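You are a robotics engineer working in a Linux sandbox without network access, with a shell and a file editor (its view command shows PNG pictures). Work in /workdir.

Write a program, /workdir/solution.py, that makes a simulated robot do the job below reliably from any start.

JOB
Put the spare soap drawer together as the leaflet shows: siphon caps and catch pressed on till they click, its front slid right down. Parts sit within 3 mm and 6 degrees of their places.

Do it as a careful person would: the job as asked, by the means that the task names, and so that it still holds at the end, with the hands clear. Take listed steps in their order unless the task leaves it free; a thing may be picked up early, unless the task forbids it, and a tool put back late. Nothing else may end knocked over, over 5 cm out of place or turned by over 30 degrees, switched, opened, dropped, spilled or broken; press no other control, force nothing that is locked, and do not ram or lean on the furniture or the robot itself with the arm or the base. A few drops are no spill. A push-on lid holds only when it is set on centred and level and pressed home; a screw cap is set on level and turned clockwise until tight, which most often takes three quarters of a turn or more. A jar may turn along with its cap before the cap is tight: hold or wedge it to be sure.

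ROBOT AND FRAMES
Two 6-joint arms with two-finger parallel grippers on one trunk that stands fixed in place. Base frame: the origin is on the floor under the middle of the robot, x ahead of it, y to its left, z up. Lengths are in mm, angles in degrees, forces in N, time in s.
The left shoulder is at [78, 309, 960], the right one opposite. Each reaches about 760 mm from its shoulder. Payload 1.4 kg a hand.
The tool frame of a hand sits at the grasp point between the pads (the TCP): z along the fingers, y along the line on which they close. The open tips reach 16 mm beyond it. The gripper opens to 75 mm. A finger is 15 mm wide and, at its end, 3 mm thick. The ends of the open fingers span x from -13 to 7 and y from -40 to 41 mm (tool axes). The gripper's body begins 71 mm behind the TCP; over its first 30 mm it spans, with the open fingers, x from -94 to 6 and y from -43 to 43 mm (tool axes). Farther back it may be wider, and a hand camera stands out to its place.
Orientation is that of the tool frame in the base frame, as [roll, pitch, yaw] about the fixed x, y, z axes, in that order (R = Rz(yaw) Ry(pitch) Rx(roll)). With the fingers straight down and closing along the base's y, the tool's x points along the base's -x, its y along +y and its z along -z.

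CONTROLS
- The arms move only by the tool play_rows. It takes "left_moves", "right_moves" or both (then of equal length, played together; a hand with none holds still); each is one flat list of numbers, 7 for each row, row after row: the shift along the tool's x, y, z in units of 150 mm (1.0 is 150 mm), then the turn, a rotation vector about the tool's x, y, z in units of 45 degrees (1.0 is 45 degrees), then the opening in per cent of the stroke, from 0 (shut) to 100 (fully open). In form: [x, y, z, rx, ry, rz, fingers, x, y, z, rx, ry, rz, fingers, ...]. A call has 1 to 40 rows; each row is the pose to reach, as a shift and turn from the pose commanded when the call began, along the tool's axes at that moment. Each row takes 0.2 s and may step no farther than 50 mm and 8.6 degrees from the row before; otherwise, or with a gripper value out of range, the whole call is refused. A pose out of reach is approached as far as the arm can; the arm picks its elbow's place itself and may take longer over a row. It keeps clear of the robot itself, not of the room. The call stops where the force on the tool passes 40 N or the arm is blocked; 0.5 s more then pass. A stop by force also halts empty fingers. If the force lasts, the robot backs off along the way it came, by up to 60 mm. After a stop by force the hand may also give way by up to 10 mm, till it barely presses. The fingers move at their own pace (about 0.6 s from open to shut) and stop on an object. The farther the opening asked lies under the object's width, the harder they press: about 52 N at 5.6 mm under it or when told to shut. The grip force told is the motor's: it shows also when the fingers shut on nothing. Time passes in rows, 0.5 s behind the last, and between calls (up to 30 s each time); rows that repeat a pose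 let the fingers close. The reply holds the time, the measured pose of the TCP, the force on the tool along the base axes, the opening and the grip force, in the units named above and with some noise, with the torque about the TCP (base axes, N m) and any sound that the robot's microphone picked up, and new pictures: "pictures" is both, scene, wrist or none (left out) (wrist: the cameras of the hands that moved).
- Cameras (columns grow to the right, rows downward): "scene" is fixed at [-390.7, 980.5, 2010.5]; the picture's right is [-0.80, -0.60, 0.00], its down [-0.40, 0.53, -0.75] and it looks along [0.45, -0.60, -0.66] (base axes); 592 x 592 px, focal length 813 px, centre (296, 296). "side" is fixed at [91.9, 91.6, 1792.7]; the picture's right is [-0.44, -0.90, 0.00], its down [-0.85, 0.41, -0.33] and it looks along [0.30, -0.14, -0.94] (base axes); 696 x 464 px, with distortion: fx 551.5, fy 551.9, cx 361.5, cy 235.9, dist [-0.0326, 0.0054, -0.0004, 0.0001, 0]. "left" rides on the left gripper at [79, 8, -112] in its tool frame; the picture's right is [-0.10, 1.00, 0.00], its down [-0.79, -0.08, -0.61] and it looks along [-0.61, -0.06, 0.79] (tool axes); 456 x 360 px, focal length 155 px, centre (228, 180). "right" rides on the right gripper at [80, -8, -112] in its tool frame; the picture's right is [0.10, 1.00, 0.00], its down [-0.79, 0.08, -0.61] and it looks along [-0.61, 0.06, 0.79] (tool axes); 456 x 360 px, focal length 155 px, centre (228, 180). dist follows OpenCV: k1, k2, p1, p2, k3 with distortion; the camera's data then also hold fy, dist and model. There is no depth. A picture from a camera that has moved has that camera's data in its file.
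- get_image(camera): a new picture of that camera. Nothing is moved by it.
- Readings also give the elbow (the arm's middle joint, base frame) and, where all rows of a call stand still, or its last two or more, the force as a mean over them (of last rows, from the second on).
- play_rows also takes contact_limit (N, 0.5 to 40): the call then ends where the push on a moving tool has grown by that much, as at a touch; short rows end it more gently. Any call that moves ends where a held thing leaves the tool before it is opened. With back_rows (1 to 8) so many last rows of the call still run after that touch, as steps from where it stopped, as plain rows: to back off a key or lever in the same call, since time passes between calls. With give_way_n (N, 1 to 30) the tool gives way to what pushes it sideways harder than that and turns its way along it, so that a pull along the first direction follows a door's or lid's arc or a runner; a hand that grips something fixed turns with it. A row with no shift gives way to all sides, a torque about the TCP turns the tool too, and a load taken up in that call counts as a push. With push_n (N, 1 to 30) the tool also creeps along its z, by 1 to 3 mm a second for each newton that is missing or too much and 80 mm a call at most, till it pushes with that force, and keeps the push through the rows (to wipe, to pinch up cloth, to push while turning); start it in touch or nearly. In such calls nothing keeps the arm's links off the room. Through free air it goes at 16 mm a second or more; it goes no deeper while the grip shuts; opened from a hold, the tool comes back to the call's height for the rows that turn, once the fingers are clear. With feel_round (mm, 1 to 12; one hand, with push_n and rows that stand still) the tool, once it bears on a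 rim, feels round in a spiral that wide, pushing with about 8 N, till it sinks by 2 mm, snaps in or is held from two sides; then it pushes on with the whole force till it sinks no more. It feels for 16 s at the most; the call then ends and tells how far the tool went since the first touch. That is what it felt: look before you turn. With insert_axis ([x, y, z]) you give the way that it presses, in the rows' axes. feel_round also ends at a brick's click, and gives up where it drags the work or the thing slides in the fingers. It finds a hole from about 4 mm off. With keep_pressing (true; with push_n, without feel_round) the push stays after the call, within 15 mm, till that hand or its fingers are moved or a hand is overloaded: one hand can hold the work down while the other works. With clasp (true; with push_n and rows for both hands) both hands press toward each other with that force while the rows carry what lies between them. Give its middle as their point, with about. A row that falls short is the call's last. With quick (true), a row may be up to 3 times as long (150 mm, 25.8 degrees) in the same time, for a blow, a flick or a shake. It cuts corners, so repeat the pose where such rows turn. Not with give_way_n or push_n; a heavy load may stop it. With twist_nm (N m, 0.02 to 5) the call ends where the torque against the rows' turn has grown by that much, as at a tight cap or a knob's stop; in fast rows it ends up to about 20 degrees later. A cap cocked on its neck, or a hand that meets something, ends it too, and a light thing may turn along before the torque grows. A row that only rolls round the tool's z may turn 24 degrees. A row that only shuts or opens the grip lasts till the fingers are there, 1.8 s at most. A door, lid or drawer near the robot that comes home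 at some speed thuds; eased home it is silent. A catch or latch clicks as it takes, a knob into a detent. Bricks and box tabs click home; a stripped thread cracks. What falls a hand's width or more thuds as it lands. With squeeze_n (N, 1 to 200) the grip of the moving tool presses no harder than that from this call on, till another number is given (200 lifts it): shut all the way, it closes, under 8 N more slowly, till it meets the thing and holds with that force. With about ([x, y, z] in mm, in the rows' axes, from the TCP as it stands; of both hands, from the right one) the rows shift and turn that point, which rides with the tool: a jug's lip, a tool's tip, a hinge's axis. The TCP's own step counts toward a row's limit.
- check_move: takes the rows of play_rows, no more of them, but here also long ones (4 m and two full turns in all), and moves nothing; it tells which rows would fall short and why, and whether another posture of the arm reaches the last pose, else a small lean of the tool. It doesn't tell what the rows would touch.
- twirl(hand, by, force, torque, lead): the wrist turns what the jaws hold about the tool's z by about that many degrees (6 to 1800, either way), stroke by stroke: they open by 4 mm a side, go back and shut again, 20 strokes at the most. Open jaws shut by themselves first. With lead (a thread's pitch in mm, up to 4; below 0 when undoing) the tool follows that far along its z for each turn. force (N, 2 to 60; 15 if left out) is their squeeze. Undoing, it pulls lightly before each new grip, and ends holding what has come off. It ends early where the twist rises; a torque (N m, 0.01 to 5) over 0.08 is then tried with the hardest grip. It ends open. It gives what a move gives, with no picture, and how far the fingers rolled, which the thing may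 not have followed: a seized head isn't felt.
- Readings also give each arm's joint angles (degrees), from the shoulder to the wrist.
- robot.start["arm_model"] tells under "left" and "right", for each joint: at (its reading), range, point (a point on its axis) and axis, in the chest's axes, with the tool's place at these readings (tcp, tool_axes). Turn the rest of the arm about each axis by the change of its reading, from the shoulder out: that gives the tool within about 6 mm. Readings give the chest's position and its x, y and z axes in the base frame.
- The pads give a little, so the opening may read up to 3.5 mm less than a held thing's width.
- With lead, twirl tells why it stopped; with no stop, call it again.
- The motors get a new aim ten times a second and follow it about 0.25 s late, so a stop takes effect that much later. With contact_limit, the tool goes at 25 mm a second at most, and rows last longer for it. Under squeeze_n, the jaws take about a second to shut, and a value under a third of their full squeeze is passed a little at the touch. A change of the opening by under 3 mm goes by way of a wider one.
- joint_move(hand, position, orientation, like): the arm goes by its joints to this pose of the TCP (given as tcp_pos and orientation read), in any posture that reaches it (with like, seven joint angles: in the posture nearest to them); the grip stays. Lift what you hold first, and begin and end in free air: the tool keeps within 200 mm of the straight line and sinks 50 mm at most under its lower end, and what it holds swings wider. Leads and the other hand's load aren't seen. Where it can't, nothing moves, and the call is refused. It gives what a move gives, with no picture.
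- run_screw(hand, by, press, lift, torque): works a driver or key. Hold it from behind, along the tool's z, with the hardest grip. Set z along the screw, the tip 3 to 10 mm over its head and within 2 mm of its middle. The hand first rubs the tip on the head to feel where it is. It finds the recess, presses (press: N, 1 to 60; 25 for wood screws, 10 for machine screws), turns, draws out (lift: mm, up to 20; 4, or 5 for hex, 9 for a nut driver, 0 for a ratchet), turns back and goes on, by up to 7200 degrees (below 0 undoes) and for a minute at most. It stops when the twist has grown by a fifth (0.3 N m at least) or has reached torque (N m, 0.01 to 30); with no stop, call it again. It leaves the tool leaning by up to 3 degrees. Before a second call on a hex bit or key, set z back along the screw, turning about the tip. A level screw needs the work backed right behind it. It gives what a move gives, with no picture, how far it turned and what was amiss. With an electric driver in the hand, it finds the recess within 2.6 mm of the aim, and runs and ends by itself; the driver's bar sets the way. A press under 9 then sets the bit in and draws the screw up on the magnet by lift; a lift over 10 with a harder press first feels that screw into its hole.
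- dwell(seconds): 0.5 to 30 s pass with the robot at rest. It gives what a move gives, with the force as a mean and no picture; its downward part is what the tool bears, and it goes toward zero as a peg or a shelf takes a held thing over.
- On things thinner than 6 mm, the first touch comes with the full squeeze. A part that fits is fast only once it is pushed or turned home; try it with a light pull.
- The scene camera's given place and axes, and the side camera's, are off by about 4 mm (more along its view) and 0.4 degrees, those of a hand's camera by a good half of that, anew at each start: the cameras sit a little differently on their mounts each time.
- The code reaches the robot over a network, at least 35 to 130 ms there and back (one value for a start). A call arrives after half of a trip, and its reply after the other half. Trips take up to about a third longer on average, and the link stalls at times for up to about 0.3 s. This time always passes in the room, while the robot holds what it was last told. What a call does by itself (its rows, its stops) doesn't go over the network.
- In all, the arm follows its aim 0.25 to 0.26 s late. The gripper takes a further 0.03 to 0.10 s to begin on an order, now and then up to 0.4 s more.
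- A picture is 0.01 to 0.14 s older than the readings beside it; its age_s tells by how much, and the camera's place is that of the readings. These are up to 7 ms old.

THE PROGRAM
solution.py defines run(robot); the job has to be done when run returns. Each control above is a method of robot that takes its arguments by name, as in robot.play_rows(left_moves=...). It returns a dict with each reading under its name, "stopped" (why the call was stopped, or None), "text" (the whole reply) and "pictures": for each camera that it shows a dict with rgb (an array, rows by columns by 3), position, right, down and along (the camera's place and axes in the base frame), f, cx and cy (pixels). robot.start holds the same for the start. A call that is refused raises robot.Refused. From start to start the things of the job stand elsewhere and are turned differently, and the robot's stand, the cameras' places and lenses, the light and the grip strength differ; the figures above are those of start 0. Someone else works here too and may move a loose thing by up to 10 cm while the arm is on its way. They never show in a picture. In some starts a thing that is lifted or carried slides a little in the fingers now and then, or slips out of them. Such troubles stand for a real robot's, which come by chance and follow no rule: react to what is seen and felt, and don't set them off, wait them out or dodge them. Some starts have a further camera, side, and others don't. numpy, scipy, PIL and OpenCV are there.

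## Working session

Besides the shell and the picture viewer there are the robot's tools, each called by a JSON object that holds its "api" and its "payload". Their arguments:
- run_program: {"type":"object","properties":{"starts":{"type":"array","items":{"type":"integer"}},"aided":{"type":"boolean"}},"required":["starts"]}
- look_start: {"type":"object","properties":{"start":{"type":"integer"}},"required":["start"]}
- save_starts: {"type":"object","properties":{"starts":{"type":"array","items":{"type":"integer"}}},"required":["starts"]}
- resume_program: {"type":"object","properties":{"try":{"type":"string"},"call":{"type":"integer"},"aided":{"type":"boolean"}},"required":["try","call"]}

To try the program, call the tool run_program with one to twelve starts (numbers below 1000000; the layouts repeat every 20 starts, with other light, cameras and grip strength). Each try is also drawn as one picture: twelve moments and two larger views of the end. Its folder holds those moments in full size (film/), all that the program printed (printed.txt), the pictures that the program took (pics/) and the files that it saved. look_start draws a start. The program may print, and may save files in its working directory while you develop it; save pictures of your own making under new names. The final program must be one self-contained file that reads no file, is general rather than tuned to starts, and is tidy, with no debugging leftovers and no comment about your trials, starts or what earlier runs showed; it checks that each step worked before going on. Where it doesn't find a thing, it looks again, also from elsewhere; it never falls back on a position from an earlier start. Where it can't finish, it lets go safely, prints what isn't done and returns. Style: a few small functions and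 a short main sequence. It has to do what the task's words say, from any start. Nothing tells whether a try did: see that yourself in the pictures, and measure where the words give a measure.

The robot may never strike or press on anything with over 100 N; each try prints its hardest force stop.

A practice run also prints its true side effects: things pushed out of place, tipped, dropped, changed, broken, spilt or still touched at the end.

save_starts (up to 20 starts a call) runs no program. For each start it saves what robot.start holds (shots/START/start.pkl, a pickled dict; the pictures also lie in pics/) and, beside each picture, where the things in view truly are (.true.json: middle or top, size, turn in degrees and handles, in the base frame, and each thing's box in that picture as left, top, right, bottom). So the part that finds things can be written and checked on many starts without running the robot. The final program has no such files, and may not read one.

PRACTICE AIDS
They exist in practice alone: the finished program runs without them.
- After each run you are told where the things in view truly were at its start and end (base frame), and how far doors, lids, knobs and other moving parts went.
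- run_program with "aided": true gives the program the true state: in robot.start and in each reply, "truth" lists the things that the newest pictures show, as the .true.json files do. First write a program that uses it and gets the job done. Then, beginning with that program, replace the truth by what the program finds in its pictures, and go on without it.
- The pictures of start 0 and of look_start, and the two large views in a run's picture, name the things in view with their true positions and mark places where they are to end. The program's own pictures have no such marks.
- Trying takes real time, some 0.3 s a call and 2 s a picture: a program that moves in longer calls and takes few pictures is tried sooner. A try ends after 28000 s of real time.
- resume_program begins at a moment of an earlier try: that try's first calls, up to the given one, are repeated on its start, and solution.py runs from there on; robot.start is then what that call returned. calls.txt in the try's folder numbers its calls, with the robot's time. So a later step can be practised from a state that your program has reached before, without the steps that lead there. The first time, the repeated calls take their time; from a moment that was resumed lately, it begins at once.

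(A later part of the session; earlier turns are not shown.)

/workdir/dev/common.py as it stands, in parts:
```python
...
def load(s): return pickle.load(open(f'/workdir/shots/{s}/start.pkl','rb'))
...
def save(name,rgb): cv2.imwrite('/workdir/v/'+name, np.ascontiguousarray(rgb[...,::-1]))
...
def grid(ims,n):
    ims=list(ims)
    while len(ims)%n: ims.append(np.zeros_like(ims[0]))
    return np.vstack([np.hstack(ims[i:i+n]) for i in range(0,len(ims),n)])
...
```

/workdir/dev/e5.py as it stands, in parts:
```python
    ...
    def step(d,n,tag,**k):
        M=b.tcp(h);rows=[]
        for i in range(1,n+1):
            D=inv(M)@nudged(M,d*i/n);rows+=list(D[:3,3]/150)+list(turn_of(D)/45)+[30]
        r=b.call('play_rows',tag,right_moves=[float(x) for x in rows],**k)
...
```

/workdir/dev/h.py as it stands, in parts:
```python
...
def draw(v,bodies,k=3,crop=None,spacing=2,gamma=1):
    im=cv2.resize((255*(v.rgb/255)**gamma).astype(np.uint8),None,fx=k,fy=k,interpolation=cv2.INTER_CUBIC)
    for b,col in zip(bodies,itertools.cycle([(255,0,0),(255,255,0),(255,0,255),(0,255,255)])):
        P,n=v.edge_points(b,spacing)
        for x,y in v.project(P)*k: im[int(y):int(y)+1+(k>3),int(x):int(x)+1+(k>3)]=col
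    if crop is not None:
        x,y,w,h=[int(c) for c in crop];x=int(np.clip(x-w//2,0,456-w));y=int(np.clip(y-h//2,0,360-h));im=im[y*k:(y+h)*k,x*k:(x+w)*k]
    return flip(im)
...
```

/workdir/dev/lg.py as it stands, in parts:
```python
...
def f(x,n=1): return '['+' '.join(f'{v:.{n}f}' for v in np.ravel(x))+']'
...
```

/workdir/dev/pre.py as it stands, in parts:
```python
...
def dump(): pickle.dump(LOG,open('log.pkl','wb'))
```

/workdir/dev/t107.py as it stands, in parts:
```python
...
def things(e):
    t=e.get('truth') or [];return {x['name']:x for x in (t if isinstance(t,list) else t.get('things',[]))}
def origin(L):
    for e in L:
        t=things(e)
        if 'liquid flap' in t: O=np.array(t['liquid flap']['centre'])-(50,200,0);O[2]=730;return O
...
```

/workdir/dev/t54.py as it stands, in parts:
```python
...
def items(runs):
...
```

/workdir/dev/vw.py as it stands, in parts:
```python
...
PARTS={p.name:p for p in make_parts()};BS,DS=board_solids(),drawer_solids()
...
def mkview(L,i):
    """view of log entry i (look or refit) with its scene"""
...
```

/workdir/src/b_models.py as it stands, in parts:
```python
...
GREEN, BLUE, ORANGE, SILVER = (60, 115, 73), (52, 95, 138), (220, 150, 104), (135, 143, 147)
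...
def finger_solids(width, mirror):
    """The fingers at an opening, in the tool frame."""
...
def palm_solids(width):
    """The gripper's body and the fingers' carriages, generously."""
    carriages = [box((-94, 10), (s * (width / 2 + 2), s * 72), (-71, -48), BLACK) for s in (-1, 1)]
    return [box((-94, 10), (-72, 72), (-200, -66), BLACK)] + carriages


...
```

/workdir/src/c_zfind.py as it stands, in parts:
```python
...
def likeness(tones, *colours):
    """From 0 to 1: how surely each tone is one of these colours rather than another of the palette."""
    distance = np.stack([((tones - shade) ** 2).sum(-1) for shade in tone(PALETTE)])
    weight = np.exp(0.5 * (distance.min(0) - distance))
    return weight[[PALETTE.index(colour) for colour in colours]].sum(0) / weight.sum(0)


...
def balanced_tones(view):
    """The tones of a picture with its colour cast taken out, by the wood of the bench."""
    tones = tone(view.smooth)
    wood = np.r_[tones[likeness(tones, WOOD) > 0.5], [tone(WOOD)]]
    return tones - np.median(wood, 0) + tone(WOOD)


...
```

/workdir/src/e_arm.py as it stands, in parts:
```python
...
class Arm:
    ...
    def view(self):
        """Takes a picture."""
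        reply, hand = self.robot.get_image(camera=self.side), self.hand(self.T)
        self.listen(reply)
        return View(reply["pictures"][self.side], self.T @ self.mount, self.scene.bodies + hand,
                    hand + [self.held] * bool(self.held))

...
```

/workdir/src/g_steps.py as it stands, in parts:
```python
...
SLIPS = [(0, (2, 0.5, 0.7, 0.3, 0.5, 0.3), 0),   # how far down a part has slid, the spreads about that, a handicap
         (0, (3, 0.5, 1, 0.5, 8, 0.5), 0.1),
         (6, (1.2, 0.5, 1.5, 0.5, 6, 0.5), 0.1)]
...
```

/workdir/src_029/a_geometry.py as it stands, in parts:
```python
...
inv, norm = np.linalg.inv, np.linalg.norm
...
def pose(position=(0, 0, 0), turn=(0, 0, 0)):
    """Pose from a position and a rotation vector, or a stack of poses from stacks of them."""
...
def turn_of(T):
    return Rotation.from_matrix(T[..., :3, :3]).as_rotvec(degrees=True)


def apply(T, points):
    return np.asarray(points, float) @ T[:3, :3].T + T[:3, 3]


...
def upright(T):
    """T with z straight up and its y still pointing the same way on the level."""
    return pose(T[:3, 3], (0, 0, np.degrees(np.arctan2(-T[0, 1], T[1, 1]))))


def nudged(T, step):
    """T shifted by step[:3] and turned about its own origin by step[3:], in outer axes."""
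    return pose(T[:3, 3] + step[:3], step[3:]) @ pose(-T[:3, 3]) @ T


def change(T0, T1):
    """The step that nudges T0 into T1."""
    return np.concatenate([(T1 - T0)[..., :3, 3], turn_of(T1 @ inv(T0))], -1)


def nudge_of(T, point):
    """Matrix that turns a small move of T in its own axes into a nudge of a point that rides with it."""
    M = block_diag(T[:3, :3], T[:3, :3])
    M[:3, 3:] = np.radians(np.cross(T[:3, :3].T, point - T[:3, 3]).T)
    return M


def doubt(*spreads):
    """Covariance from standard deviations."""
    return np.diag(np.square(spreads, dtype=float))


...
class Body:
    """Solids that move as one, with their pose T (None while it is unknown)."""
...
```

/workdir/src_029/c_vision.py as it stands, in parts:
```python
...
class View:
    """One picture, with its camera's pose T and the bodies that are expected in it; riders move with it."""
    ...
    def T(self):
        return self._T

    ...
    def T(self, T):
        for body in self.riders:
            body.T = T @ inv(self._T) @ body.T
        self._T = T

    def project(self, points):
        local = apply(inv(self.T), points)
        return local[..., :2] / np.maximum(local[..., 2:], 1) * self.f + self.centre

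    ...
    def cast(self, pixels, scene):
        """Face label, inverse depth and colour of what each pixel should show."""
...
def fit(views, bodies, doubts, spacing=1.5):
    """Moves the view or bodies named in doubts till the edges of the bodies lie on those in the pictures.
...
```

View /workdir/v/a.png

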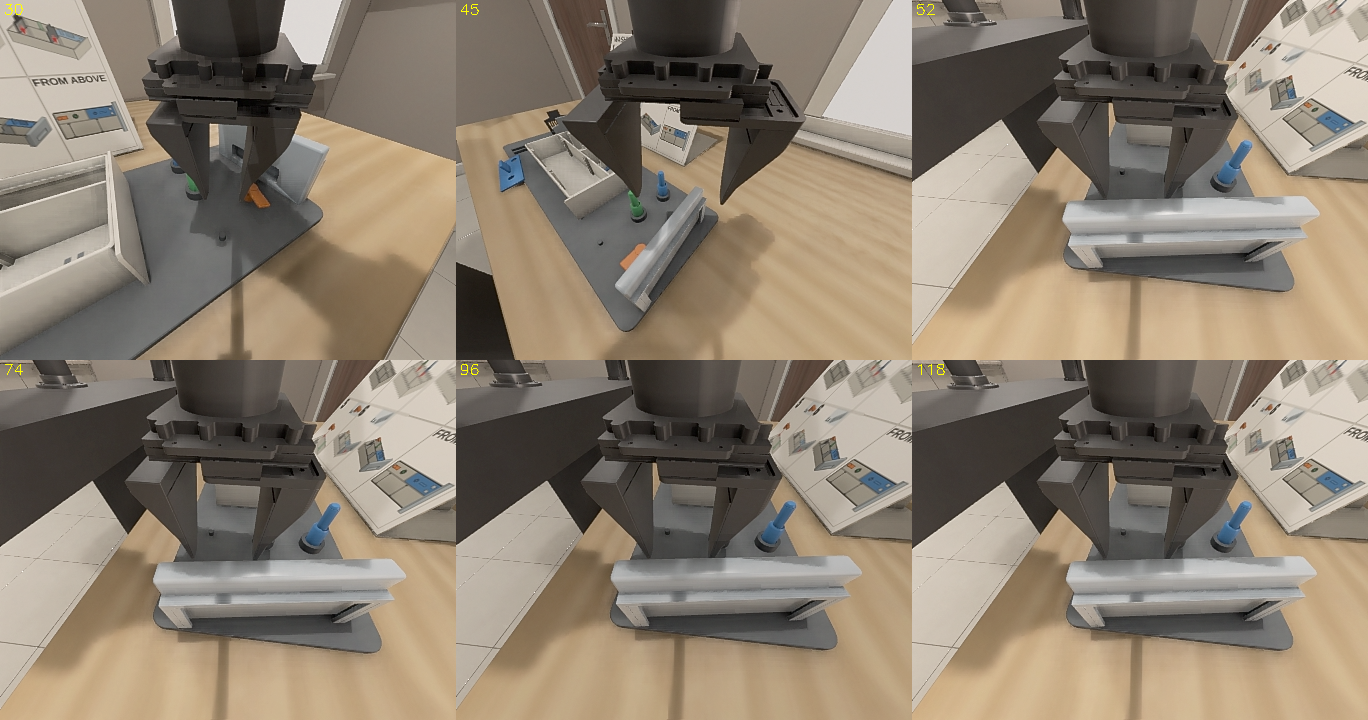

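```bash
cd /workdir/dev; cat t107.py; cat > t117.py <<'E'
from vw import *
from lg import f
from t107 import things
run=int(sys.argv[1])
for s in sys.argv[2].split(','):
  L=log(run,s);print('==',s)
  last=max(i for i,e in enumerate(L) if e['kind']=='plan' and e['name']=='catch')
  for i,e in enumerate(L[last:last+90],last):
    if e['kind']=='plan' and i>last: break
    t=things(e).get('release catch') if e['kind'] in('look',) else None
    if e['kind']=='look':
        P=dict((n,T) for n,T in e['poses'] if isinstance(n,str));T=P.get('catch')
        print(i,'look',t and (t['centre'],t['yaw'],t['tilt']),'belief yaw',None if T is None else round(np.degrees(np.arctan2(T[1,0],T[0,0])),1),'drawer',things(e).get('spare soap drawer',{}).get('yaw'))
    elif e['kind']=='play': print(i,'   play',f(e['T'][:3,3]),f(turn_of(e['T']@pose(turn=(0,180,0)))),'w',e['width'],f(e['force']),e['text'][:60] if 'snap' in e['text'] or 'click' in e['text'] else '')
    elif e['kind'] in('stop','seated'): print(i,e['kind'],{k:(f(v) if isinstance(v,np.ndarray) else v) for k,v in e.items() if k in('left','gap','off','click')})
E
python t117.py 30 6115,6107 | tail -130
```

```text
from vw import *
from lg import f
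TC={'green cap':((0,0,34.5),0),'blue cap':((0,0,34.5),0),'catch':((11.5,0,9),0),'flap':((0,0,37),90),'comb':((0,0,37),90),'cover':((0,0,14),0),'front':((0,0,39),0)}
TN={'green cap':'green siphon cap','blue cap':'blue siphon cap','cover':'softener cover','comb':'lint comb','flap':'liquid flap','catch':'release catch','front':'drawer front'}
def things(e):
    t=e.get('truth') or [];return {x['name']:x for x in (t if isinstance(t,list) else t.get('things',[]))}
def origin(L):
    for e in L:
        t=things(e)
        if 'liquid flap' in t: O=np.array(t['liquid flap']['centre'])-(50,200,0);O[2]=730;return O
if __name__=='__main__':
  name=sys.argv[2]
  for run in map(int,sys.argv[1].split(',')):
    for d in sorted(glob.glob(f'/workdir/runs/{run:03d}_*')):
        s=int(d.split('start')[-1])
        try: L=log(run,s)
        except Exception: continue
        O=origin(L);n=0
        for i,e in enumerate(L):
            if e['kind']=='shut': n=0;off=e['off']
            if e['kind']=='grip' and e['held']==name:
                n+=1
                r=L[i+1];t=things(r).get(TN[name])
                if not t or n>2: continue
                B=r['poses'][0][1];T=r['pT'];err=apply(T,TC[name][0])-B[:3,3]-(np.array(t['centre'])-O)
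                U=upright(e['T'])[:3,:3];nxt=next((x for x in L[i:] if x['kind'] in('stop','trouble','plan')),None)
                print(run,s,i,n,'gPG'[e.get('slid',0)],'off',f(off[[0,2,4]]),'slip',f(e['slip'][[0,2,4]]),'wide',f(e['wide'][[0,2,4]]),f(e['shares'],2),'err',f(err@U),'tilt',t['tilt'],'%.0f'%np.degrees(np.arccos(T[2,2])),'->',nxt and (nxt['kind'],round(nxt.get('left',0)),nxt.get('click')))
== 6115
28    play [419.6 193.8 939.8] [-1.7 -7.0 -33.2] w 30.2 [-3.1 1.0 -1.3] 
29    play [267.4 -124.0 848.7] [-3.5 -3.8 -88.3] w 30.2 [-0.3 -0.3 0.2] 
30    play [268.2 -126.4 793.6] [-3.5 -3.8 -88.4] w 30.2 [0.8 -1.4 1.5] 
31 look ([265.0, -137.0, 739.0], -90.0, 0) belief yaw -89.0 drawer -90.0
33    play [268.6 -126.2 774.7] [-3.1 -3.8 -88.5] w 30.2 [0.5 1.0 0.2] 
34    play [267.3 -125.4 770.9] [-3.3 -3.6 -88.5] w 30.2 [-0.3 -0.2 0.6] 
35    play [264.7 -123.0 766.4] [-3.0 -2.8 -88.7] w 30.2 [-1.1 2.6 1.2] 
36    play [265.2 -124.1 766.7] [-3.0 -3.0 -88.7] w 30.2 [-1.8 3.8 0.4] 
38    play [266.0 -125.2 762.6] [-3.4 -3.2 -88.4] w 30.2 [0.3 -0.8 0.0] 
39    play [266.1 -126.3 759.7] [-3.5 -3.6 -88.4] w 30.2 [0.8 -1.0 0.9] 
40    play [264.4 -123.3 752.8] [-3.1 -2.6 -88.5] w 30.2 [-1.5 3.3 1.1] 
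41    play [265.5 -124.8 751.5] [-3.2 -3.0 -88.5] w 30.2 [0.2 -0.6 1.4] 
42 look ([265.0, -137.0, 739.0], -90.0, 0) belief yaw -87.7 drawer -90.0
45    play [264.9 -124.0 748.8] [-3.2 -3.1 -88.1] w 30.2 [0.6 -0.9 0.3] 
46    play [265.0 -123.8 748.6] [-2.9 -3.1 -87.9] w 30.2 [-0.5 0.5 0.3] 
47    play [265.2 -123.7 746.8] [-2.9 -3.0 -87.7] w 30.2 [-0.8 1.7 1.2] 
48    play [265.1 -123.7 746.7] [-2.9 -3.0 -87.7] w 30.2 [-0.5 2.2 2.2] 
49    play [265.7 -123.6 746.6] [-3.0 -2.8 -87.6] w 30.2 [0.1 1.8 3.7] 
50    play [265.7 -123.5 746.4] [-3.0 -2.7 -87.6] w 30.2 [-0.9 1.3 3.7] 
51    play [264.9 -124.0 746.5] [-3.1 -3.1 -87.7] w 30.2 [0.5 -2.9 4.5] 
53    play [265.4 -123.6 747.2] [-3.0 -3.0 -87.7] w 30.2 [0.4 0.9 1.2] 
54    play [265.2 -124.0 748.1] [-3.1 -3.3 -87.7] w 30.2 [1.9 -3.9 -0.8] 
55    play [265.3 -123.8 748.1] [-3.1 -3.4 -87.6] w 30.2 [2.1 -3.2 -1.1] 
56    play [265.4 -122.9 747.8] [-3.2 -3.1 -87.6] w 30.2 [0.6 -1.4 -0.2] 
58    play [265.7 -122.7 748.0] [-3.1 -3.2 -87.6] w 17.1 [0.6 -0.9 -0.2] 
60    play [263.7 -118.0 767.1] [-2.6 -2.0 -87.6] w 17.1 [-1.1 1.9 -0.9] 
61    play [261.9 -114.7 836.3] [-2.1 -1.0 -87.7] w 17.1 [2.3 -5.2 0.2] 
62    play [372.7 195.8 843.1] [-2.9 -2.2 -89.9] w 17.1 [2.5 -0.7 -0.7] 
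63    play [374.1 195.3 840.0] [-2.6 -3.0 -89.9] w 17.1 [-0.2 -1.0 1.1] 
64 look ([375.0, 180.0, 835.0], -94.0, 1) belief yaw -90.0 drawer -90.0
67    play [374.7 194.5 837.6] [-3.2 -3.6 -91.4] w 17.1 [0.6 -0.5 -0.4] 
68    play [373.5 196.5 833.7] [-3.3 -3.4 -92.0] w 17.1 [-1.0 -0.1 -0.1] 
69    play [373.4 196.6 830.3] [-3.4 -3.3 -92.0] w 17.1 [0.7 0.4 1.3] 
70    play [373.7 196.5 826.7] [-3.4 -3.3 -92.0] w 17.1 [-0.1 -0.7 1.1] 
71    play [373.3 196.6 822.1] [-3.5 -3.2 -92.0] w 17.1 [-1.2 0.3 0.0] 
72    play [373.3 196.1 818.6] [-3.2 -3.4 -92.2] w 17.1 [-0.1 0.7 0.7] 
73    play [373.0 196.4 816.6] [-3.2 -3.4 -92.1] w 17.1 [-1.7 1.0 1.2] 
74    play [372.5 197.0 814.9] [-3.5 -3.0 -92.1] w 17.1 [0.7 0.0 1.6] 
75    play [371.6 196.6 813.6] [-3.5 -2.7 -92.2] w 17.1 [-0.3 0.6 0.2] 
76    play [373.2 197.3 814.6] [-3.4 -3.0 -92.0] w 17.1 [-0.2 -0.3 -3.1] 
77    play [375.2 195.8 816.0] [-3.0 -3.7 -92.1] w 17.1 [1.0 -0.3 -1.2] 
78    play [374.7 195.5 815.6] [-3.0 -3.5 -92.2] w 17.1 [0.6 0.7 1.0] 
79    play [373.9 196.3 815.6] [-3.1 -3.3 -92.1] w 17.1 [-1.4 -0.5 0.1] 
81 look ([372.0, 184.0, 809.0], -96.0, 1) belief yaw -89.9 drawer -90.0
84    play [373.9 196.5 815.5] [-3.2 -3.2 -92.0] w 17.1 [0.2 -0.3 -0.4] 
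85    play [373.8 196.9 815.0] [-3.3 -3.2 -92.2] w 17.1 [0.0 0.3 -0.3] 
86    play [372.7 196.4 814.1] [-3.3 -3.1 -92.3] w 17.1 [-0.9 -0.2 0.7] 
88    play [373.4 196.3 811.6] [-3.4 -3.0 -92.3] w 17.1 [-0.7 0.3 1.0] 
89    play [373.2 196.5 809.0] [-3.3 -3.1 -92.3] w 17.1 [-0.8 -0.7 -0.2] 
90    play [373.2 195.9 806.8] [-3.5 -3.3 -92.3] w 17.1 [-0.1 -0.6 0.9] 
91    play [373.0 195.7 802.7] [-3.5 -3.3 -92.3] w 17.1 [-0.2 0.2 0.9] 
92    play [373.0 195.8 800.8] [-3.2 -3.1 -92.5] w 17.1 [-1.0 -0.4 0.6] left joints allow a turn about the tool's z of: [40.0, -200.
93    play [373.0 195.5 801.1] [-3.3 -3.2 -92.5] w 17.1 [-0.2 0.2 -0.1] 
94 stop {'left': np.float64(0.11786781291107218), 'gap': '[-0.2 -0.9 0.1 -0.0 -0.1 -0.2]', 'click': True}
95    play [373.1 195.4 801.1] [-3.4 -3.3 -92.5] w 30.2 [0.0 -0.7 -0.2] 
96    play [370.4 191.5 816.7] [-3.7 -2.4 -92.7] w 30.2 [1.0 0.0 -1.5] 
97    play [367.8 193.1 840.0] [-4.0 -1.7 -92.5] w 30.2 [2.4 -1.3 -0.7] 
98 look ([371.0, 183.0, 794.0], -96.0, 0) belief yaw -90.2 drawer -90.0
100 seated {'off': '[-0.5 -0.1 -0.0 0.1 -0.0 -0.3]'}
101    play [263.2 430.4 959.6] [2.1 -10.4 24.2] w 30.2 [2.3 1.6 0.9] 
102    play [263.1 430.5 959.5] [2.1 -10.4 24.2] w 30.2 [1.0 0.2 0.6] 
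== 6107
28    play [419.0 211.9 922.1] [-7.5 -17.3 -33.0] w 29.7 [-3.2 0.4 -0.9] 
29    play [318.0 -110.1 851.3] [-21.8 -21.9 -87.8] w 29.7 [-3.0 3.7 0.3] 
30    play [319.2 -113.3 796.7] [-21.9 -22.6 -87.9] w 29.7 [-0.2 1.8 1.5] 
31 look ([315.0, -136.0, 739.0], -90.0, 0) belief yaw -90.4 drawer -90.0
33    play [318.7 -112.7 778.5] [-21.8 -22.5 -87.7] w 29.7 [-0.5 0.3 0.8] 
34    play [318.5 -113.7 774.2] [-21.9 -22.7 -87.7] w 29.7 [0.7 0.1 1.5] 
35    play [316.2 -113.6 772.3] [-21.9 -22.5 -87.3] w 29.7 [0.7 0.4 0.9] 
37    play [315.9 -112.6 767.9] [-21.9 -22.2 -87.2] w 29.7 [0.4 0.3 1.3] 
38    play [315.9 -112.3 761.6] [-22.2 -22.3 -87.3] w 29.7 [0.4 -1.7 0.1] 
39    play [314.0 -111.9 758.4] [-22.0 -21.9 -87.4] w 29.7 [-0.8 3.6 0.4] 
40 look ([315.0, -136.0, 739.0], -90.0, 0) belief yaw -89.5 drawer -90.0
42    play [313.8 -111.1 755.4] [-22.0 -21.6 -87.7] w 29.7 [-1.4 1.7 1.1] 
43    play [314.6 -111.4 755.3] [-21.9 -21.7 -87.6] w 29.7 [-1.2 1.4 0.2] 
44    play [316.3 -114.0 757.7] [-22.2 -22.6 -87.6] w 29.7 [1.7 -1.2 -1.2] 
45    play [315.8 -113.4 757.0] [-22.1 -22.2 -87.6] w 29.7 [0.4 -1.0 -0.3] 
47    play [315.8 -114.2 756.6] [-22.1 -22.5 -87.6] w 29.7 [-0.9 0.0 0.9] 
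48    play [315.4 -113.5 755.3] [-22.1 -22.3 -87.7] w 29.7 [0.5 -0.1 0.9] 
49    play [315.6 -113.2 754.9] [-22.1 -22.3 -87.4] w 29.7 [0.0 0.3 0.7] 
50    play [315.3 -112.1 753.4] [-22.1 -22.1 -87.5] w 29.7 [-0.5 0.2 1.7] 
51    play [314.7 -112.3 752.9] [-22.0 -22.0 -87.5] w 29.7 [-0.4 0.3 1.0] 
52    play [314.8 -111.2 750.9] [-21.9 -21.8 -87.4] w 29.7 [-1.1 1.3 2.9] 
53    play [314.0 -111.8 750.8] [-22.0 -21.7 -87.4] w 29.7 [-1.4 2.7 3.8] 
54    play [314.1 -111.8 750.7] [-21.9 -21.8 -87.5] w 29.7 [-1.3 2.7 5.0] 
56    play [314.6 -111.6 751.2] [-22.0 -21.9 -87.4] w 29.7 [-0.3 0.5 0.3] 
57    play [315.6 -110.1 751.5] [-21.9 -21.9 -87.3] w 29.7 [-1.3 1.0 -0.5] 
58    play [314.8 -109.4 753.3] [-22.0 -22.1 -87.6] w 29.7 [1.6 -2.9 -0.5] 
59    play [314.8 -109.4 753.5] [-22.0 -22.1 -87.6] w 29.7 [2.3 -1.9 -1.3] 
60    play [314.6 -109.1 751.8] [-21.9 -22.2 -87.6] w 29.7 [-1.1 3.4 1.5] 
61    play [314.6 -108.9 752.7] [-21.9 -22.0 -87.5] w 29.7 [-1.6 2.1 -0.2] 
63    play [317.1 -110.0 753.0] [-21.7 -22.7 -87.6] w 16.7 [-0.2 0.3 0.6] 
65    play [315.0 -105.8 773.3] [-21.4 -21.3 -87.6] w 16.7 [0.6 -1.7 -2.0] 
66    play [314.0 -104.1 841.0] [-21.2 -20.0 -87.6] w 16.7 [0.2 0.4 -1.1] 
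67    play [424.0 207.8 847.9] [-21.5 -21.1 -87.7] w 16.7 [3.1 -1.3 0.0] 
68    play [423.4 208.2 844.3] [-21.4 -21.3 -87.8] w 16.7 [1.4 -0.7 -0.1] 
69 look ([423.0, 179.0, 836.0], -93.0, 1) belief yaw -89.6 drawer -90.0
72    play [425.0 207.1 844.2] [-21.7 -22.2 -89.3] w 16.7 [-0.2 0.8 0.5] 
73    play [423.8 207.5 840.7] [-22.2 -21.8 -89.9] w 16.7 [-1.2 0.3 0.6] 
74    play [424.0 207.5 837.0] [-22.2 -21.8 -89.9] w 16.7 [-1.7 -0.5 1.2] 
75    play [424.2 207.7 833.5] [-22.3 -21.7 -89.9] w 16.7 [0.2 0.3 1.6] 
76    play [422.9 208.2 828.3] [-22.4 -21.6 -89.8] w 16.7 [-2.9 0.5 0.7] 
77    play [423.6 207.9 825.5] [-22.2 -21.8 -89.9] w 16.7 [-0.8 0.3 1.1] 
78    play [424.0 207.9 823.1] [-22.3 -21.7 -89.9] w 16.7 [-0.8 -0.4 0.9] 
79    play [422.0 208.4 819.3] [-22.5 -20.9 -89.8] w 16.7 [-0.4 -0.5 0.3] 
80    play [424.4 207.7 819.0] [-22.1 -21.5 -89.8] w 16.7 [-0.1 0.0 0.2] 
82 look ([422.0, 183.0, 806.0], -96.0, 1) belief yaw -89.9 drawer -90.0
85    play [423.6 209.1 817.2] [-20.1 -20.0 -89.9] w 16.7 [1.1 0.0 -1.2] 
86    play [420.7 208.3 816.8] [-19.3 -18.4 -89.5] w 16.7 [1.7 0.8 -1.7] 
87    play [421.2 208.2 817.0] [-19.3 -18.4 -89.4] w 16.7 [0.4 -1.2 -1.0] 
88    play [424.5 207.3 819.4] [-18.9 -18.9 -89.5] w 16.7 [1.4 -0.2 -0.6] 
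89    play [424.5 207.2 819.2] [-18.7 -18.7 -89.7] w 16.7 [-0.7 -0.1 -1.6] 
90    play [424.0 206.9 819.3] [-18.8 -18.6 -89.6] w 16.7 [1.1 0.3 -1.0] 
92    play [423.7 207.3 817.2] [-18.9 -18.5 -89.6] w 16.7 [0.0 0.3 -0.7] 
93    play [424.3 206.9 815.9] [-18.8 -18.6 -89.7] w 16.7 [-0.2 1.0 0.6] 
94    play [424.3 207.7 813.9] [-18.9 -18.7 -89.8] w 16.7 [-0.9 0.2 0.5] 
95    play [423.4 207.5 811.5] [-19.0 -18.6 -89.8] w 16.7 [-0.1 0.4 1.7] 
96    play [423.2 207.6 808.1] [-18.9 -18.7 -89.8] w 16.7 [0.3 0.9 1.9] 
97    play [423.8 208.2 806.6] [-18.9 -18.8 -89.7] w 16.7 [-1.1 1.0 2.8] left joints allow a turn about the tool's z of: [40.0, -200.
98    play [424.0 208.4 807.1] [-18.9 -19.0 -89.8] w 16.7 [0.0 0.4 0.4] 
99 stop {'left': np.float64(1.795557554995753), 'gap': '[0.7 1.0 1.8 -0.1 -0.3 -0.1]', 'click': True}
100    play [424.0 208.3 807.1] [-18.9 -19.0 -89.8] w 30.0 [0.2 -0.5 0.1] 
101    play [419.6 209.9 821.7] [-19.5 -17.9 -89.5] w 30.0 [0.6 -0.7 -0.9] 
102    play [416.0 210.5 843.7] [-20.1 -17.1 -89.4] w 30.0 [-1.6 -0.1 -1.2] 
103 look ([421.0, 183.0, 794.0], -95.0, 0) belief yaw -90.1 drawer -90.0
105 seated {'off': '[-0.3 -0.4 0.4 0.1 0.1 -0.3]'}
106    play [263.4 430.9 961.5] [1.9 -10.1 24.4] w 30.0 [1.2 0.6 1.3] 
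107    play [263.3 431.0 961.5] [1.9 -10.1 24.4] w 30.0 [2.3 0.6 -0.1] 
```

```bash
cd /workdir/dev; python vw.py 30 6 56 4 6115:66,66r,83,83r 6107:71,71r,84,84r 6105:69,69r,81,81r 2>&1 | tail -3
```

```text
(no output)
```

View /workdir/v/a.png

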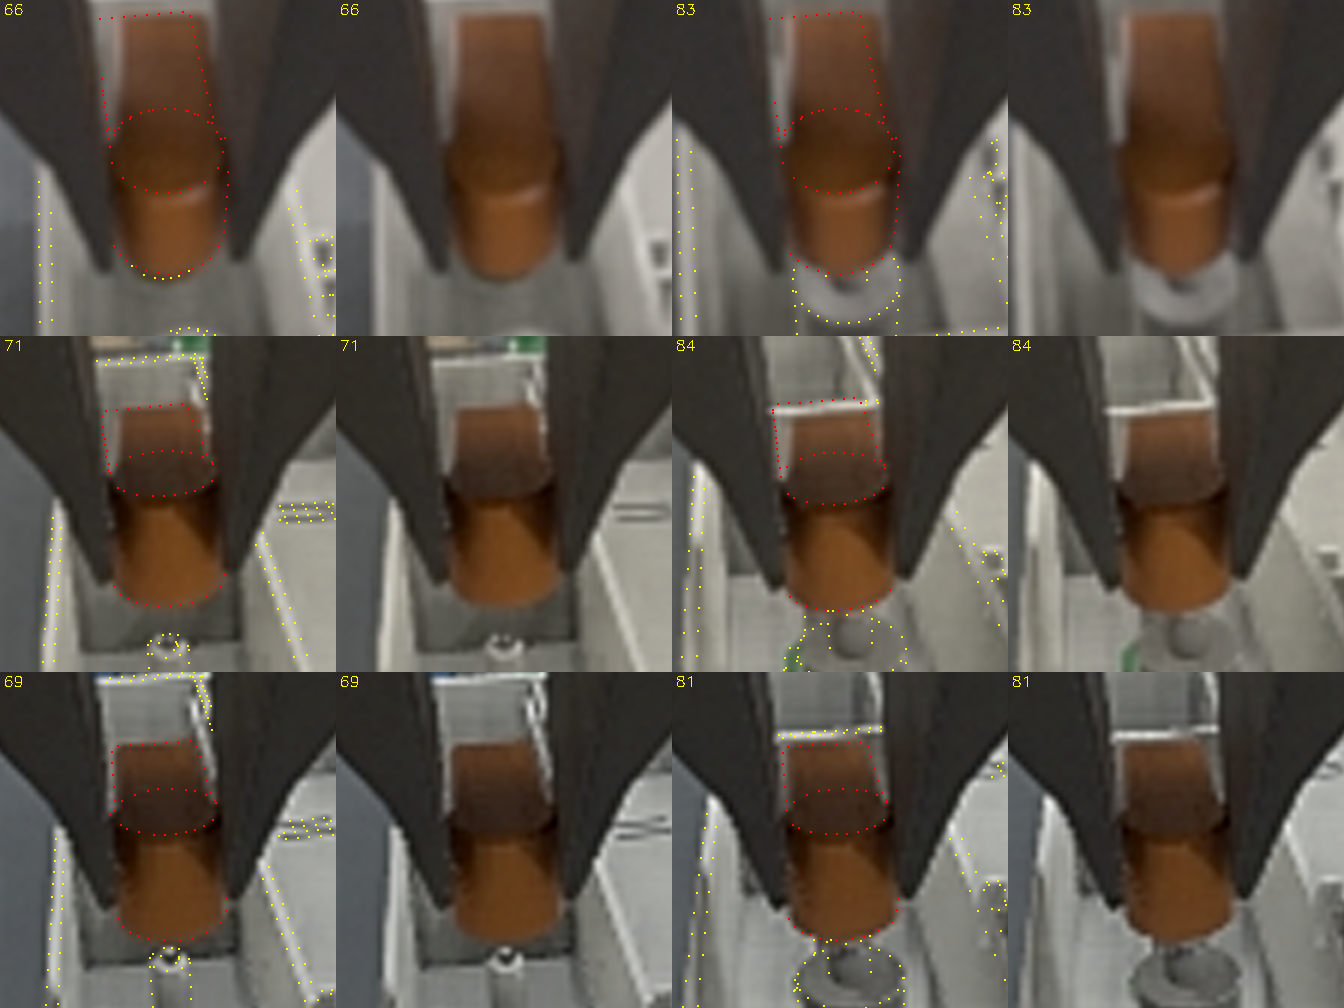

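```bash
cd /workdir/dev; ls /workdir/runs | cut -c1-3 | uniq -c | tr '\n' ' '; cat > t118.py <<'E'
from vw import *
from lg import f
from t107 import things,origin
D=[]
for run in range(19,31):
  for d in sorted(glob.glob(f'/workdir/runs/{run:03d}_*')):
    s=int(d.split('start')[-1])
    try: L=log(run,s)
    except Exception: continue
    for i,e in enumerate(L):
        if e['kind']=='grip' and e['held']=='catch':
            r=L[i+1];t=things(r).get('release catch')
            if not t or t['tilt']>8: continue
            try: v=mkview(L,i+1)
            except Exception as x: print(run,s,x);continue
            b=v.named['catch'];G=inv(e['T'])@r['pT']
            G0=nudged(G,-e['slip']) if 'slip' in e else G
            D.append(dict(run=run,s=s,i=i,rgb=v.rgb,f=v.f,c=v.centre,cam=v.T,scene=[(n,x.T) for n,x in v.named.items() if isinstance(n,str)],B=v.scene[0].T,DT=v.scene[1].T,H=v.scene[-1].T,width=v.a['width'],side=v.a['side'],T=r['pT'],T0=e['T']@G0,tool=e['T'],truth=t,O=origin(L)))
pickle.dump(D,open('spin.pkl','wb'));print(len(D))
def yaw(T): return np.degrees(np.arctan2(T[1,0],T[0,0]))
err=np.array([(yaw(d['T'])-d['truth']['yaw']+180)%360-180 for d in D]);e0=np.array([(yaw(d['T0'])-d['truth']['yaw']+180)%360-180 for d in D])
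print('fit',err.std(),np.sort(abs(err))[-15:]);print('before',e0.std(),np.sort(abs(e0))[-15:])
for d,a,b in zip(D,err,e0):
    if abs(a)>3: print(d['run'],d['s'],d['i'],'%.1f %.1f'%(a,b))
E
python t118.py
```

```text
      1 002       1 003       1 004       1 005       1 006       1 007       1 008      12 009       4 010       1 011       2 012       4 013       4 014      12 015       4 016      12 017       1 018      12 019       4 020       1 021       1 022       3 023       6 024       4 025       6 026      12 027      12 028      12 029      12 030 144
fit 1.4551359257787653 [2.1  2.2  2.4  2.42 2.51 2.6  2.75 2.76 2.81 3.91 4.62 5.16 5.45 6.14 6.35]
before 1.4787359609247113 [2.41 2.54 2.59 2.65 2.68 2.79 2.81 2.84 3.17 3.36 3.95 3.99 4.19 4.32 4.47]
29 6013 719 -3.9 -0.9
29 6013 839 -4.6 -1.7
30 6107 70 5.2 3.4
30 6107 83 5.5 4.3
30 6115 65 6.1 4.0
30 6115 82 6.4 4.0
```

```bash
cd /workdir/dev; cat > t119.py <<'E'
from vw import *
from lg import f
D=pickle.load(open('spin.pkl','rb'))
def yaw(T): return np.degrees(np.arctan2(T[1,0],T[0,0]))
def setup(d):
    sc=[Body(BS,d['B']),Body(DS,d['DT'])];part=None
    for n,T in d['scene']:
        if n in PARTS:
            p=PARTS[n];p.T=T;sc.append(p)
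    sc+=[Body(finger_solids(d['width'],1 if d['side']=='right' else -1),d['H']),Body(palm_solids(d['width']),d['H'])]
    v=View(dict(rgb=d['rgb'],f=d['f'],cx=d['c'][0],cy=d['c'][1]),d['cam'],sc)
    return v,PARTS['catch']
def scan(view,part):
    corners=view.project(apply(part.T,part.corners))
    (u0,v0),(u1,v1)=np.clip([corners.min(0)-8,corners.max(0)+8],0,view.size).astype(int)
    pixels=np.mgrid[u0:u1,v0:v1].T.reshape(-1,2)
    own=likeness(balanced_tones(view)[pixels[:,1],pixels[:,0]],part.colour)-0.5
    turns=part.T@pose(turn=np.outer(np.arange(-10,11),(0,0,1)))
    sc=np.array([own@(view.cast(pixels+.5,view.scene)[2]==part.colour).all(1) for part.T in turns])
    return turns,sc
if __name__=='__main__':
  R=[];t0=time.time()
  for d in D:
    v,p=setup(d);p.T=d['T'];turns,sc=scan(v,p);k=gaussian_filter1d(sc,1,mode='nearest').argmax()
    e=lambda T:(yaw(T)-d['truth']['yaw']+180)%360-180
    p.T=turns[k];lever=nudge_of(upright(d['tool']),p.T[:3,3]);fit([v],[p],{p:lever@doubt(1,.3,.3,.3,.3,.3)@lever.T+doubt(0,0,0,0,0,1)},1)
    R.append((e(d['T0']),e(d['T']),e(turns[k]),e(p.T)))
    if max(abs(np.array(R[-1][1:])))>2.5: print(d['run'],d['s'],d['i'],f(np.array(R[-1])),sc.max(),f(sc[::2]-sc.max(),0))
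  R=np.array(R);print(R.mean(0),R.std(0),abs(R).max(0),(time.time()-t0)/len(D))
E
python t119.py
```

```text
19 2005 530 [-0.4 0.6 3.6 3.4] 229.15305 [-11 -10 -9 -4 -2 -3 -1 -0 -2 -2 -5]
19 2006 492 [1.5 1.2 -5.8 -5.7] 221.20573 [-2 -0 0 -2 -5 -3 -5 -6 -8 -8 -9]
19 2013 584 [3.2 2.7 1.7 1.7] 256.84686 [-20 -14 -9 -5 -2 -3 -9 -18 -23 -26 -31]
19 2014 512 [0.2 -2.5 -10.5 -10.4] 232.48312 [-2 -0 -1 -3 -5 -8 -7 -8 -6 -2 -3]
27 3003 571 [1.1 0.4 -5.6 -5.5] 266.24313 [-3 -1 0 -4 -1 -5 -8 -13 -16 -21 -25]
27 3003 585 [1.0 0.3 -5.7 -5.5] 266.4699 [-5 -2 0 -4 -3 -7 -8 -11 -15 -17 -22]
27 3007 627 [-0.5 1.2 4.2 3.9] 239.35558 [-25 -20 -12 -7 -6 -4 -1 -1 -4 -7 -9]
27 3020 588 [0.6 -0.4 -4.4 -4.2] 416.62152 [-8 -3 -1 -0 -1 -4 -7 -13 -21 -31 -39]
27 3020 651 [-0.5 0.6 -2.4 -2.5] 288.50494 [-14 -12 -8 -1 -0 -7 -13 -18 -22 -27 -31]
27 3033 608 [0.9 -0.0 -5.0 -4.5] 279.30927 [-9 -5 -2 -2 -4 -3 -6 -9 -13 -18 -21]
27 3033 623 [0.8 -0.3 -7.3 -7.1] 261.63712 [-5 -1 -1 -2 -1 -3 -4 -5 -6 -10 -13]
28 5000 661 [1.5 1.2 -6.8 -6.9] 225.66714 [-1 -0 -1 -1 0 -2 -8 -11 -14 -18 -21]
28 5005 610 [0.7 -2.8 -0.8 -0.8] 271.0193 [-19 -17 -14 -12 -7 -3 0 -3 -8 -11 -14]
28 5006 503 [1.1 -1.6 -8.6 -8.6] 231.7089 [-2 0 -0 -1 -1 -1 -3 -5 -3 -5 -3]
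28 5014 673 [-0.6 -2.2 7.8 7.7] 223.53189 [-15 -15 -11 -10 -7 -5 -6 -6 -2 -1 -0]
28 5016 589 [1.0 0.7 -8.3 -8.2] 267.88177 [-1 0 -2 -5 -5 -7 -13 -18 -24 -27 -29]
28 5016 602 [1.2 0.6 -5.4 -5.7] 269.48218 [-5 -1 -0 -1 -4 -5 -11 -16 -20 -24 -29]
28 5016 619 [0.4 0.1 -5.9 -6.0] 271.412 [-4 -1 -0 -2 -3 -7 -15 -19 -23 -28 -32]
29 6000 618 [-2.8 -2.8 -3.8 -3.6] 304.6126 [-21 -18 -15 -8 -3 -1 -7 -11 -14 -19 -25]
29 6000 633 [-2.8 1.2 -3.8 -3.6] 311.27136 [-14 -10 -4 -1 -7 -11 -16 -21 -25 -29 -34]
29 6005 551 [-1.5 0.6 4.6 4.5] 203.98865 [-14 -10 -5 -1 -2 -2 -2 0 -1 -2 -4]
29 6007 566 [-0.5 0.4 7.4 7.2] 231.07944 [-7 -5 -4 -4 -4 -5 -5 -1 -0 0 -1]
29 6007 580 [-0.8 -0.8 4.2 4.0] 227.78714 [-13 -10 -8 -6 -2 -1 -2 -0 -1 -3 -4]
29 6013 719 [-0.9 -3.9 -7.9 -7.9] 229.45111 [-5 -4 -0 0 -2 -3 -6 -8 -10 -8 -6]
29 6013 757 [-0.9 -1.2 4.8 4.4] 223.3115 [-4 -5 -5 -6 -7 -5 -6 -2 -0 -2 -5]
29 6013 774 [-1.6 -2.1 4.9 4.9] 235.15973 [-5 -3 -1 -6 -6 -6 -5 -5 0 -2 -6]
29 6013 802 [-1.6 -0.7 5.3 5.3] 233.32227 [-7 -5 -10 -7 -6 -5 -5 -1 0 -4 -9]
29 6013 839 [-1.7 -4.6 4.4 4.2] 236.2102 [-9 -5 -2 -2 -5 -4 -4 -5 -6 -1 -1]
29 6013 882 [-1.0 -1.4 5.6 5.4] 215.13506 [-4 -4 -5 -7 -10 -7 -8 -4 -0 -1 -2]
29 6013 914 [-1.6 0.1 4.1 3.9] 243.01373 [-10 -6 -6 -6 -4 -3 -3 0 -4 -9 -13]
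29 6013 943 [-1.4 -0.3 3.7 3.5] 252.55217 [-10 -6 -6 -6 -2 -2 -2 0 -2 -9 -12]
29 6015 459 [2.2 1.3 -8.7 -8.6] 223.36163 [-0 -1 -4 -8 -12 -8 -9 -16 -17 -20 -21]
29 6015 470 [2.1 0.8 -6.2 -6.1] 202.6449 [-1 0 -0 -6 -8 -2 -3 -8 -12 -15 -17]
29 6017 509 [0.2 -1.6 4.4 4.2] 279.75156 [-18 -15 -12 -9 -4 -2 -1 -2 0 -3 -5]
30 6100 122 [-0.1 -2.6 -1.6 -2.0] 223.68646 [-12 -11 -7 -6 -7 -2 -1 -3 -4 -5 -8]
30 6107 70 [3.4 5.2 -2.8 -2.5] 261.0332 [-2 0 -1 -2 -9 -14 -16 -19 -22 -24 -27]
30 6107 83 [4.3 5.5 -4.6 -4.3] 248.2683 [0 -1 -3 -6 -12 -17 -19 -20 -21 -22 -24]
30 6115 65 [4.0 6.1 -3.9 -3.6] 316.13626 [0 -7 -5 -14 -24 -34 -41 -48 -51 -57 -63]
30 6115 82 [4.0 6.4 -3.6 -3.6] 302.23544 [0 -6 -4 -17 -28 -39 -47 -53 -58 -63 -69]
30 6117 68 [0.0 -1.2 3.8 3.6] 238.6287 [-15 -13 -11 -8 -7 -0 -1 0 -0 -3 -5]
30 6117 83 [0.4 -1.5 2.5 2.2] 240.98141 [-19 -17 -13 -10 -8 -3 -2 0 -1 -5 -7]
30 6119 61 [0.4 -0.1 -4.1 -4.1] 322.6363 [-11 -5 -1 0 -1 -1 -0 -2 -10 -15 -22]
[ 0.11  0.   -0.61 -0.54] [1.48 1.46 2.96 2.89] [ 4.47  6.35 10.51 10.43] 0.2942104223701689
```

```bash
cd /workdir/dev; cat > t120.py <<'E'
from t119 import *
def trial(colour,spin=4,handi=0.1):
  R=[]
  for d in D:
    v,p=setup(d)
    for s in p.solids: s.colour=np.array(colour)
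    res=[]
    for slide,spreads,handicap in SLIPS[:2]:
        p.T=start=d['T0'];lever=nudge_of(upright(d['tool']),start[:3,3]);spread=lever@doubt(*spreads)@lever.T+doubt(0,0,0,0,0,spin)
        share=fit([v],[p],{p:spread},1).shares[0];step=change(start,p.T)
        res.append((share-handicap-0.01*step@inv(spread)@step,share,p.T))
    _,share,T=max(res,key=lambda r:r[0])
    err=(apply(T,(11.5,0,9))-d['B'][:3,3]-(np.array(d['truth']['centre'])-d['O']))@upright(d['tool'])[:3,:3]
    R.append(((yaw(T)-d['truth']['yaw']+180)%360-180,*err,share,np.degrees(np.arccos(T[2,2]))-d['truth']['tilt']))
  R=np.array(R);ok=np.array([d['s']!=6013 for d in D]);R=R[ok]
  print(colour,spin,'mean',f(R.mean(0),2),'std',f(R.std(0),2),'worst yaw',f(np.sort(abs(R[:,0]))[-6:]))
for c in [ORANGE,(170,105,65),(140,85,55),(110,65,40)]: trial(c)
E
time python t120.py
```

```text
(220, 150, 104) 4 mean [0.13 1.23 -0.15 -0.09 0.75 -0.25] std [1.33 1.11 0.62 1.19 0.09 0.93] worst yaw [2.8 2.8 3.5 5.2 6.1 6.3]
(170, 105, 65) 4 mean [0.39 1.22 -0.08 -0.09 0.76 -0.30] std [1.27 1.14 0.66 1.15 0.09 0.83] worst yaw [3.3 3.6 4.3 4.5 4.6 5.9]
(140, 85, 55) 4 mean [0.45 1.20 -0.07 -0.11 0.75 -0.20] std [1.32 1.14 0.66 1.14 0.09 0.93] worst yaw [3.5 3.5 4.0 4.3 4.6 6.0]
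(110, 65, 40) 4 mean [0.33 1.18 -0.05 -0.11 0.75 -0.10] std [1.49 1.20 0.67 1.15 0.09 1.04] worst yaw [3.6 3.6 4.0 4.3 4.6 6.0]
real	1m37.597s
user	1m34.576s
sys	0m2.910s
```

```bash
cd /workdir/dev; cat > t121.py <<'E'
from t119 import *
ims=[]
for d in D:
    if d['s']==6013: continue
    v,p=setup(d)
    for s in p.solids: s.colour=np.array((150,92,58))
    p.T=start=d['T0'];lever=nudge_of(upright(d['tool']),start[:3,3]);spread=lever@doubt(*SLIPS[0][1])@lever.T+doubt(0,0,0,0,0,4)
    r=fit([v],[p],{p:spread},1);e=(yaw(p.T)-d['truth']['yaw']+180)%360-180
    if abs(e)>2.9:
        print(d['run'],d['s'],d['i'],'%.1f'%e,r.shares,'sd',np.sqrt(r.covariance[5,5]))
        c=v.project(apply(p.T,p.corners).mean(0));ims+=[draw(v,[p],6,(c[0],c[1],56,56),gamma=.8,spacing=1.5)]
        p.T=p.T@pose(turn=(0,0,-e));ims+=[draw(v,[p],6,(c[0],c[1],56,56),gamma=.8,spacing=1.5)]
save('a.png',grid(ims[:16],4))
E
time python t121.py
```

```text
19 2006 503 3.9 [0.73] sd 0.8198810687087634
28 5006 516 3.2 [0.67] sd 0.8157598826550834
29 6015 470 3.2 [0.57] sd 0.9359692593204053
30 6103 64 3.6 [0.49] sd 0.7982528600462657
30 6107 70 4.3 [0.76] sd 0.7776862006208061
30 6107 83 4.3 [0.76] sd 1.0418701309470182
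30 6113 64 -3.5 [0.65] sd 0.708480812832536
30 6115 65 4.6 [0.7] sd 0.6401535928047415
30 6115 82 6.0 [0.75] sd 0.6239122708735497
real	0m13.346s
user	0m13.230s
sys	0m0.274s
```

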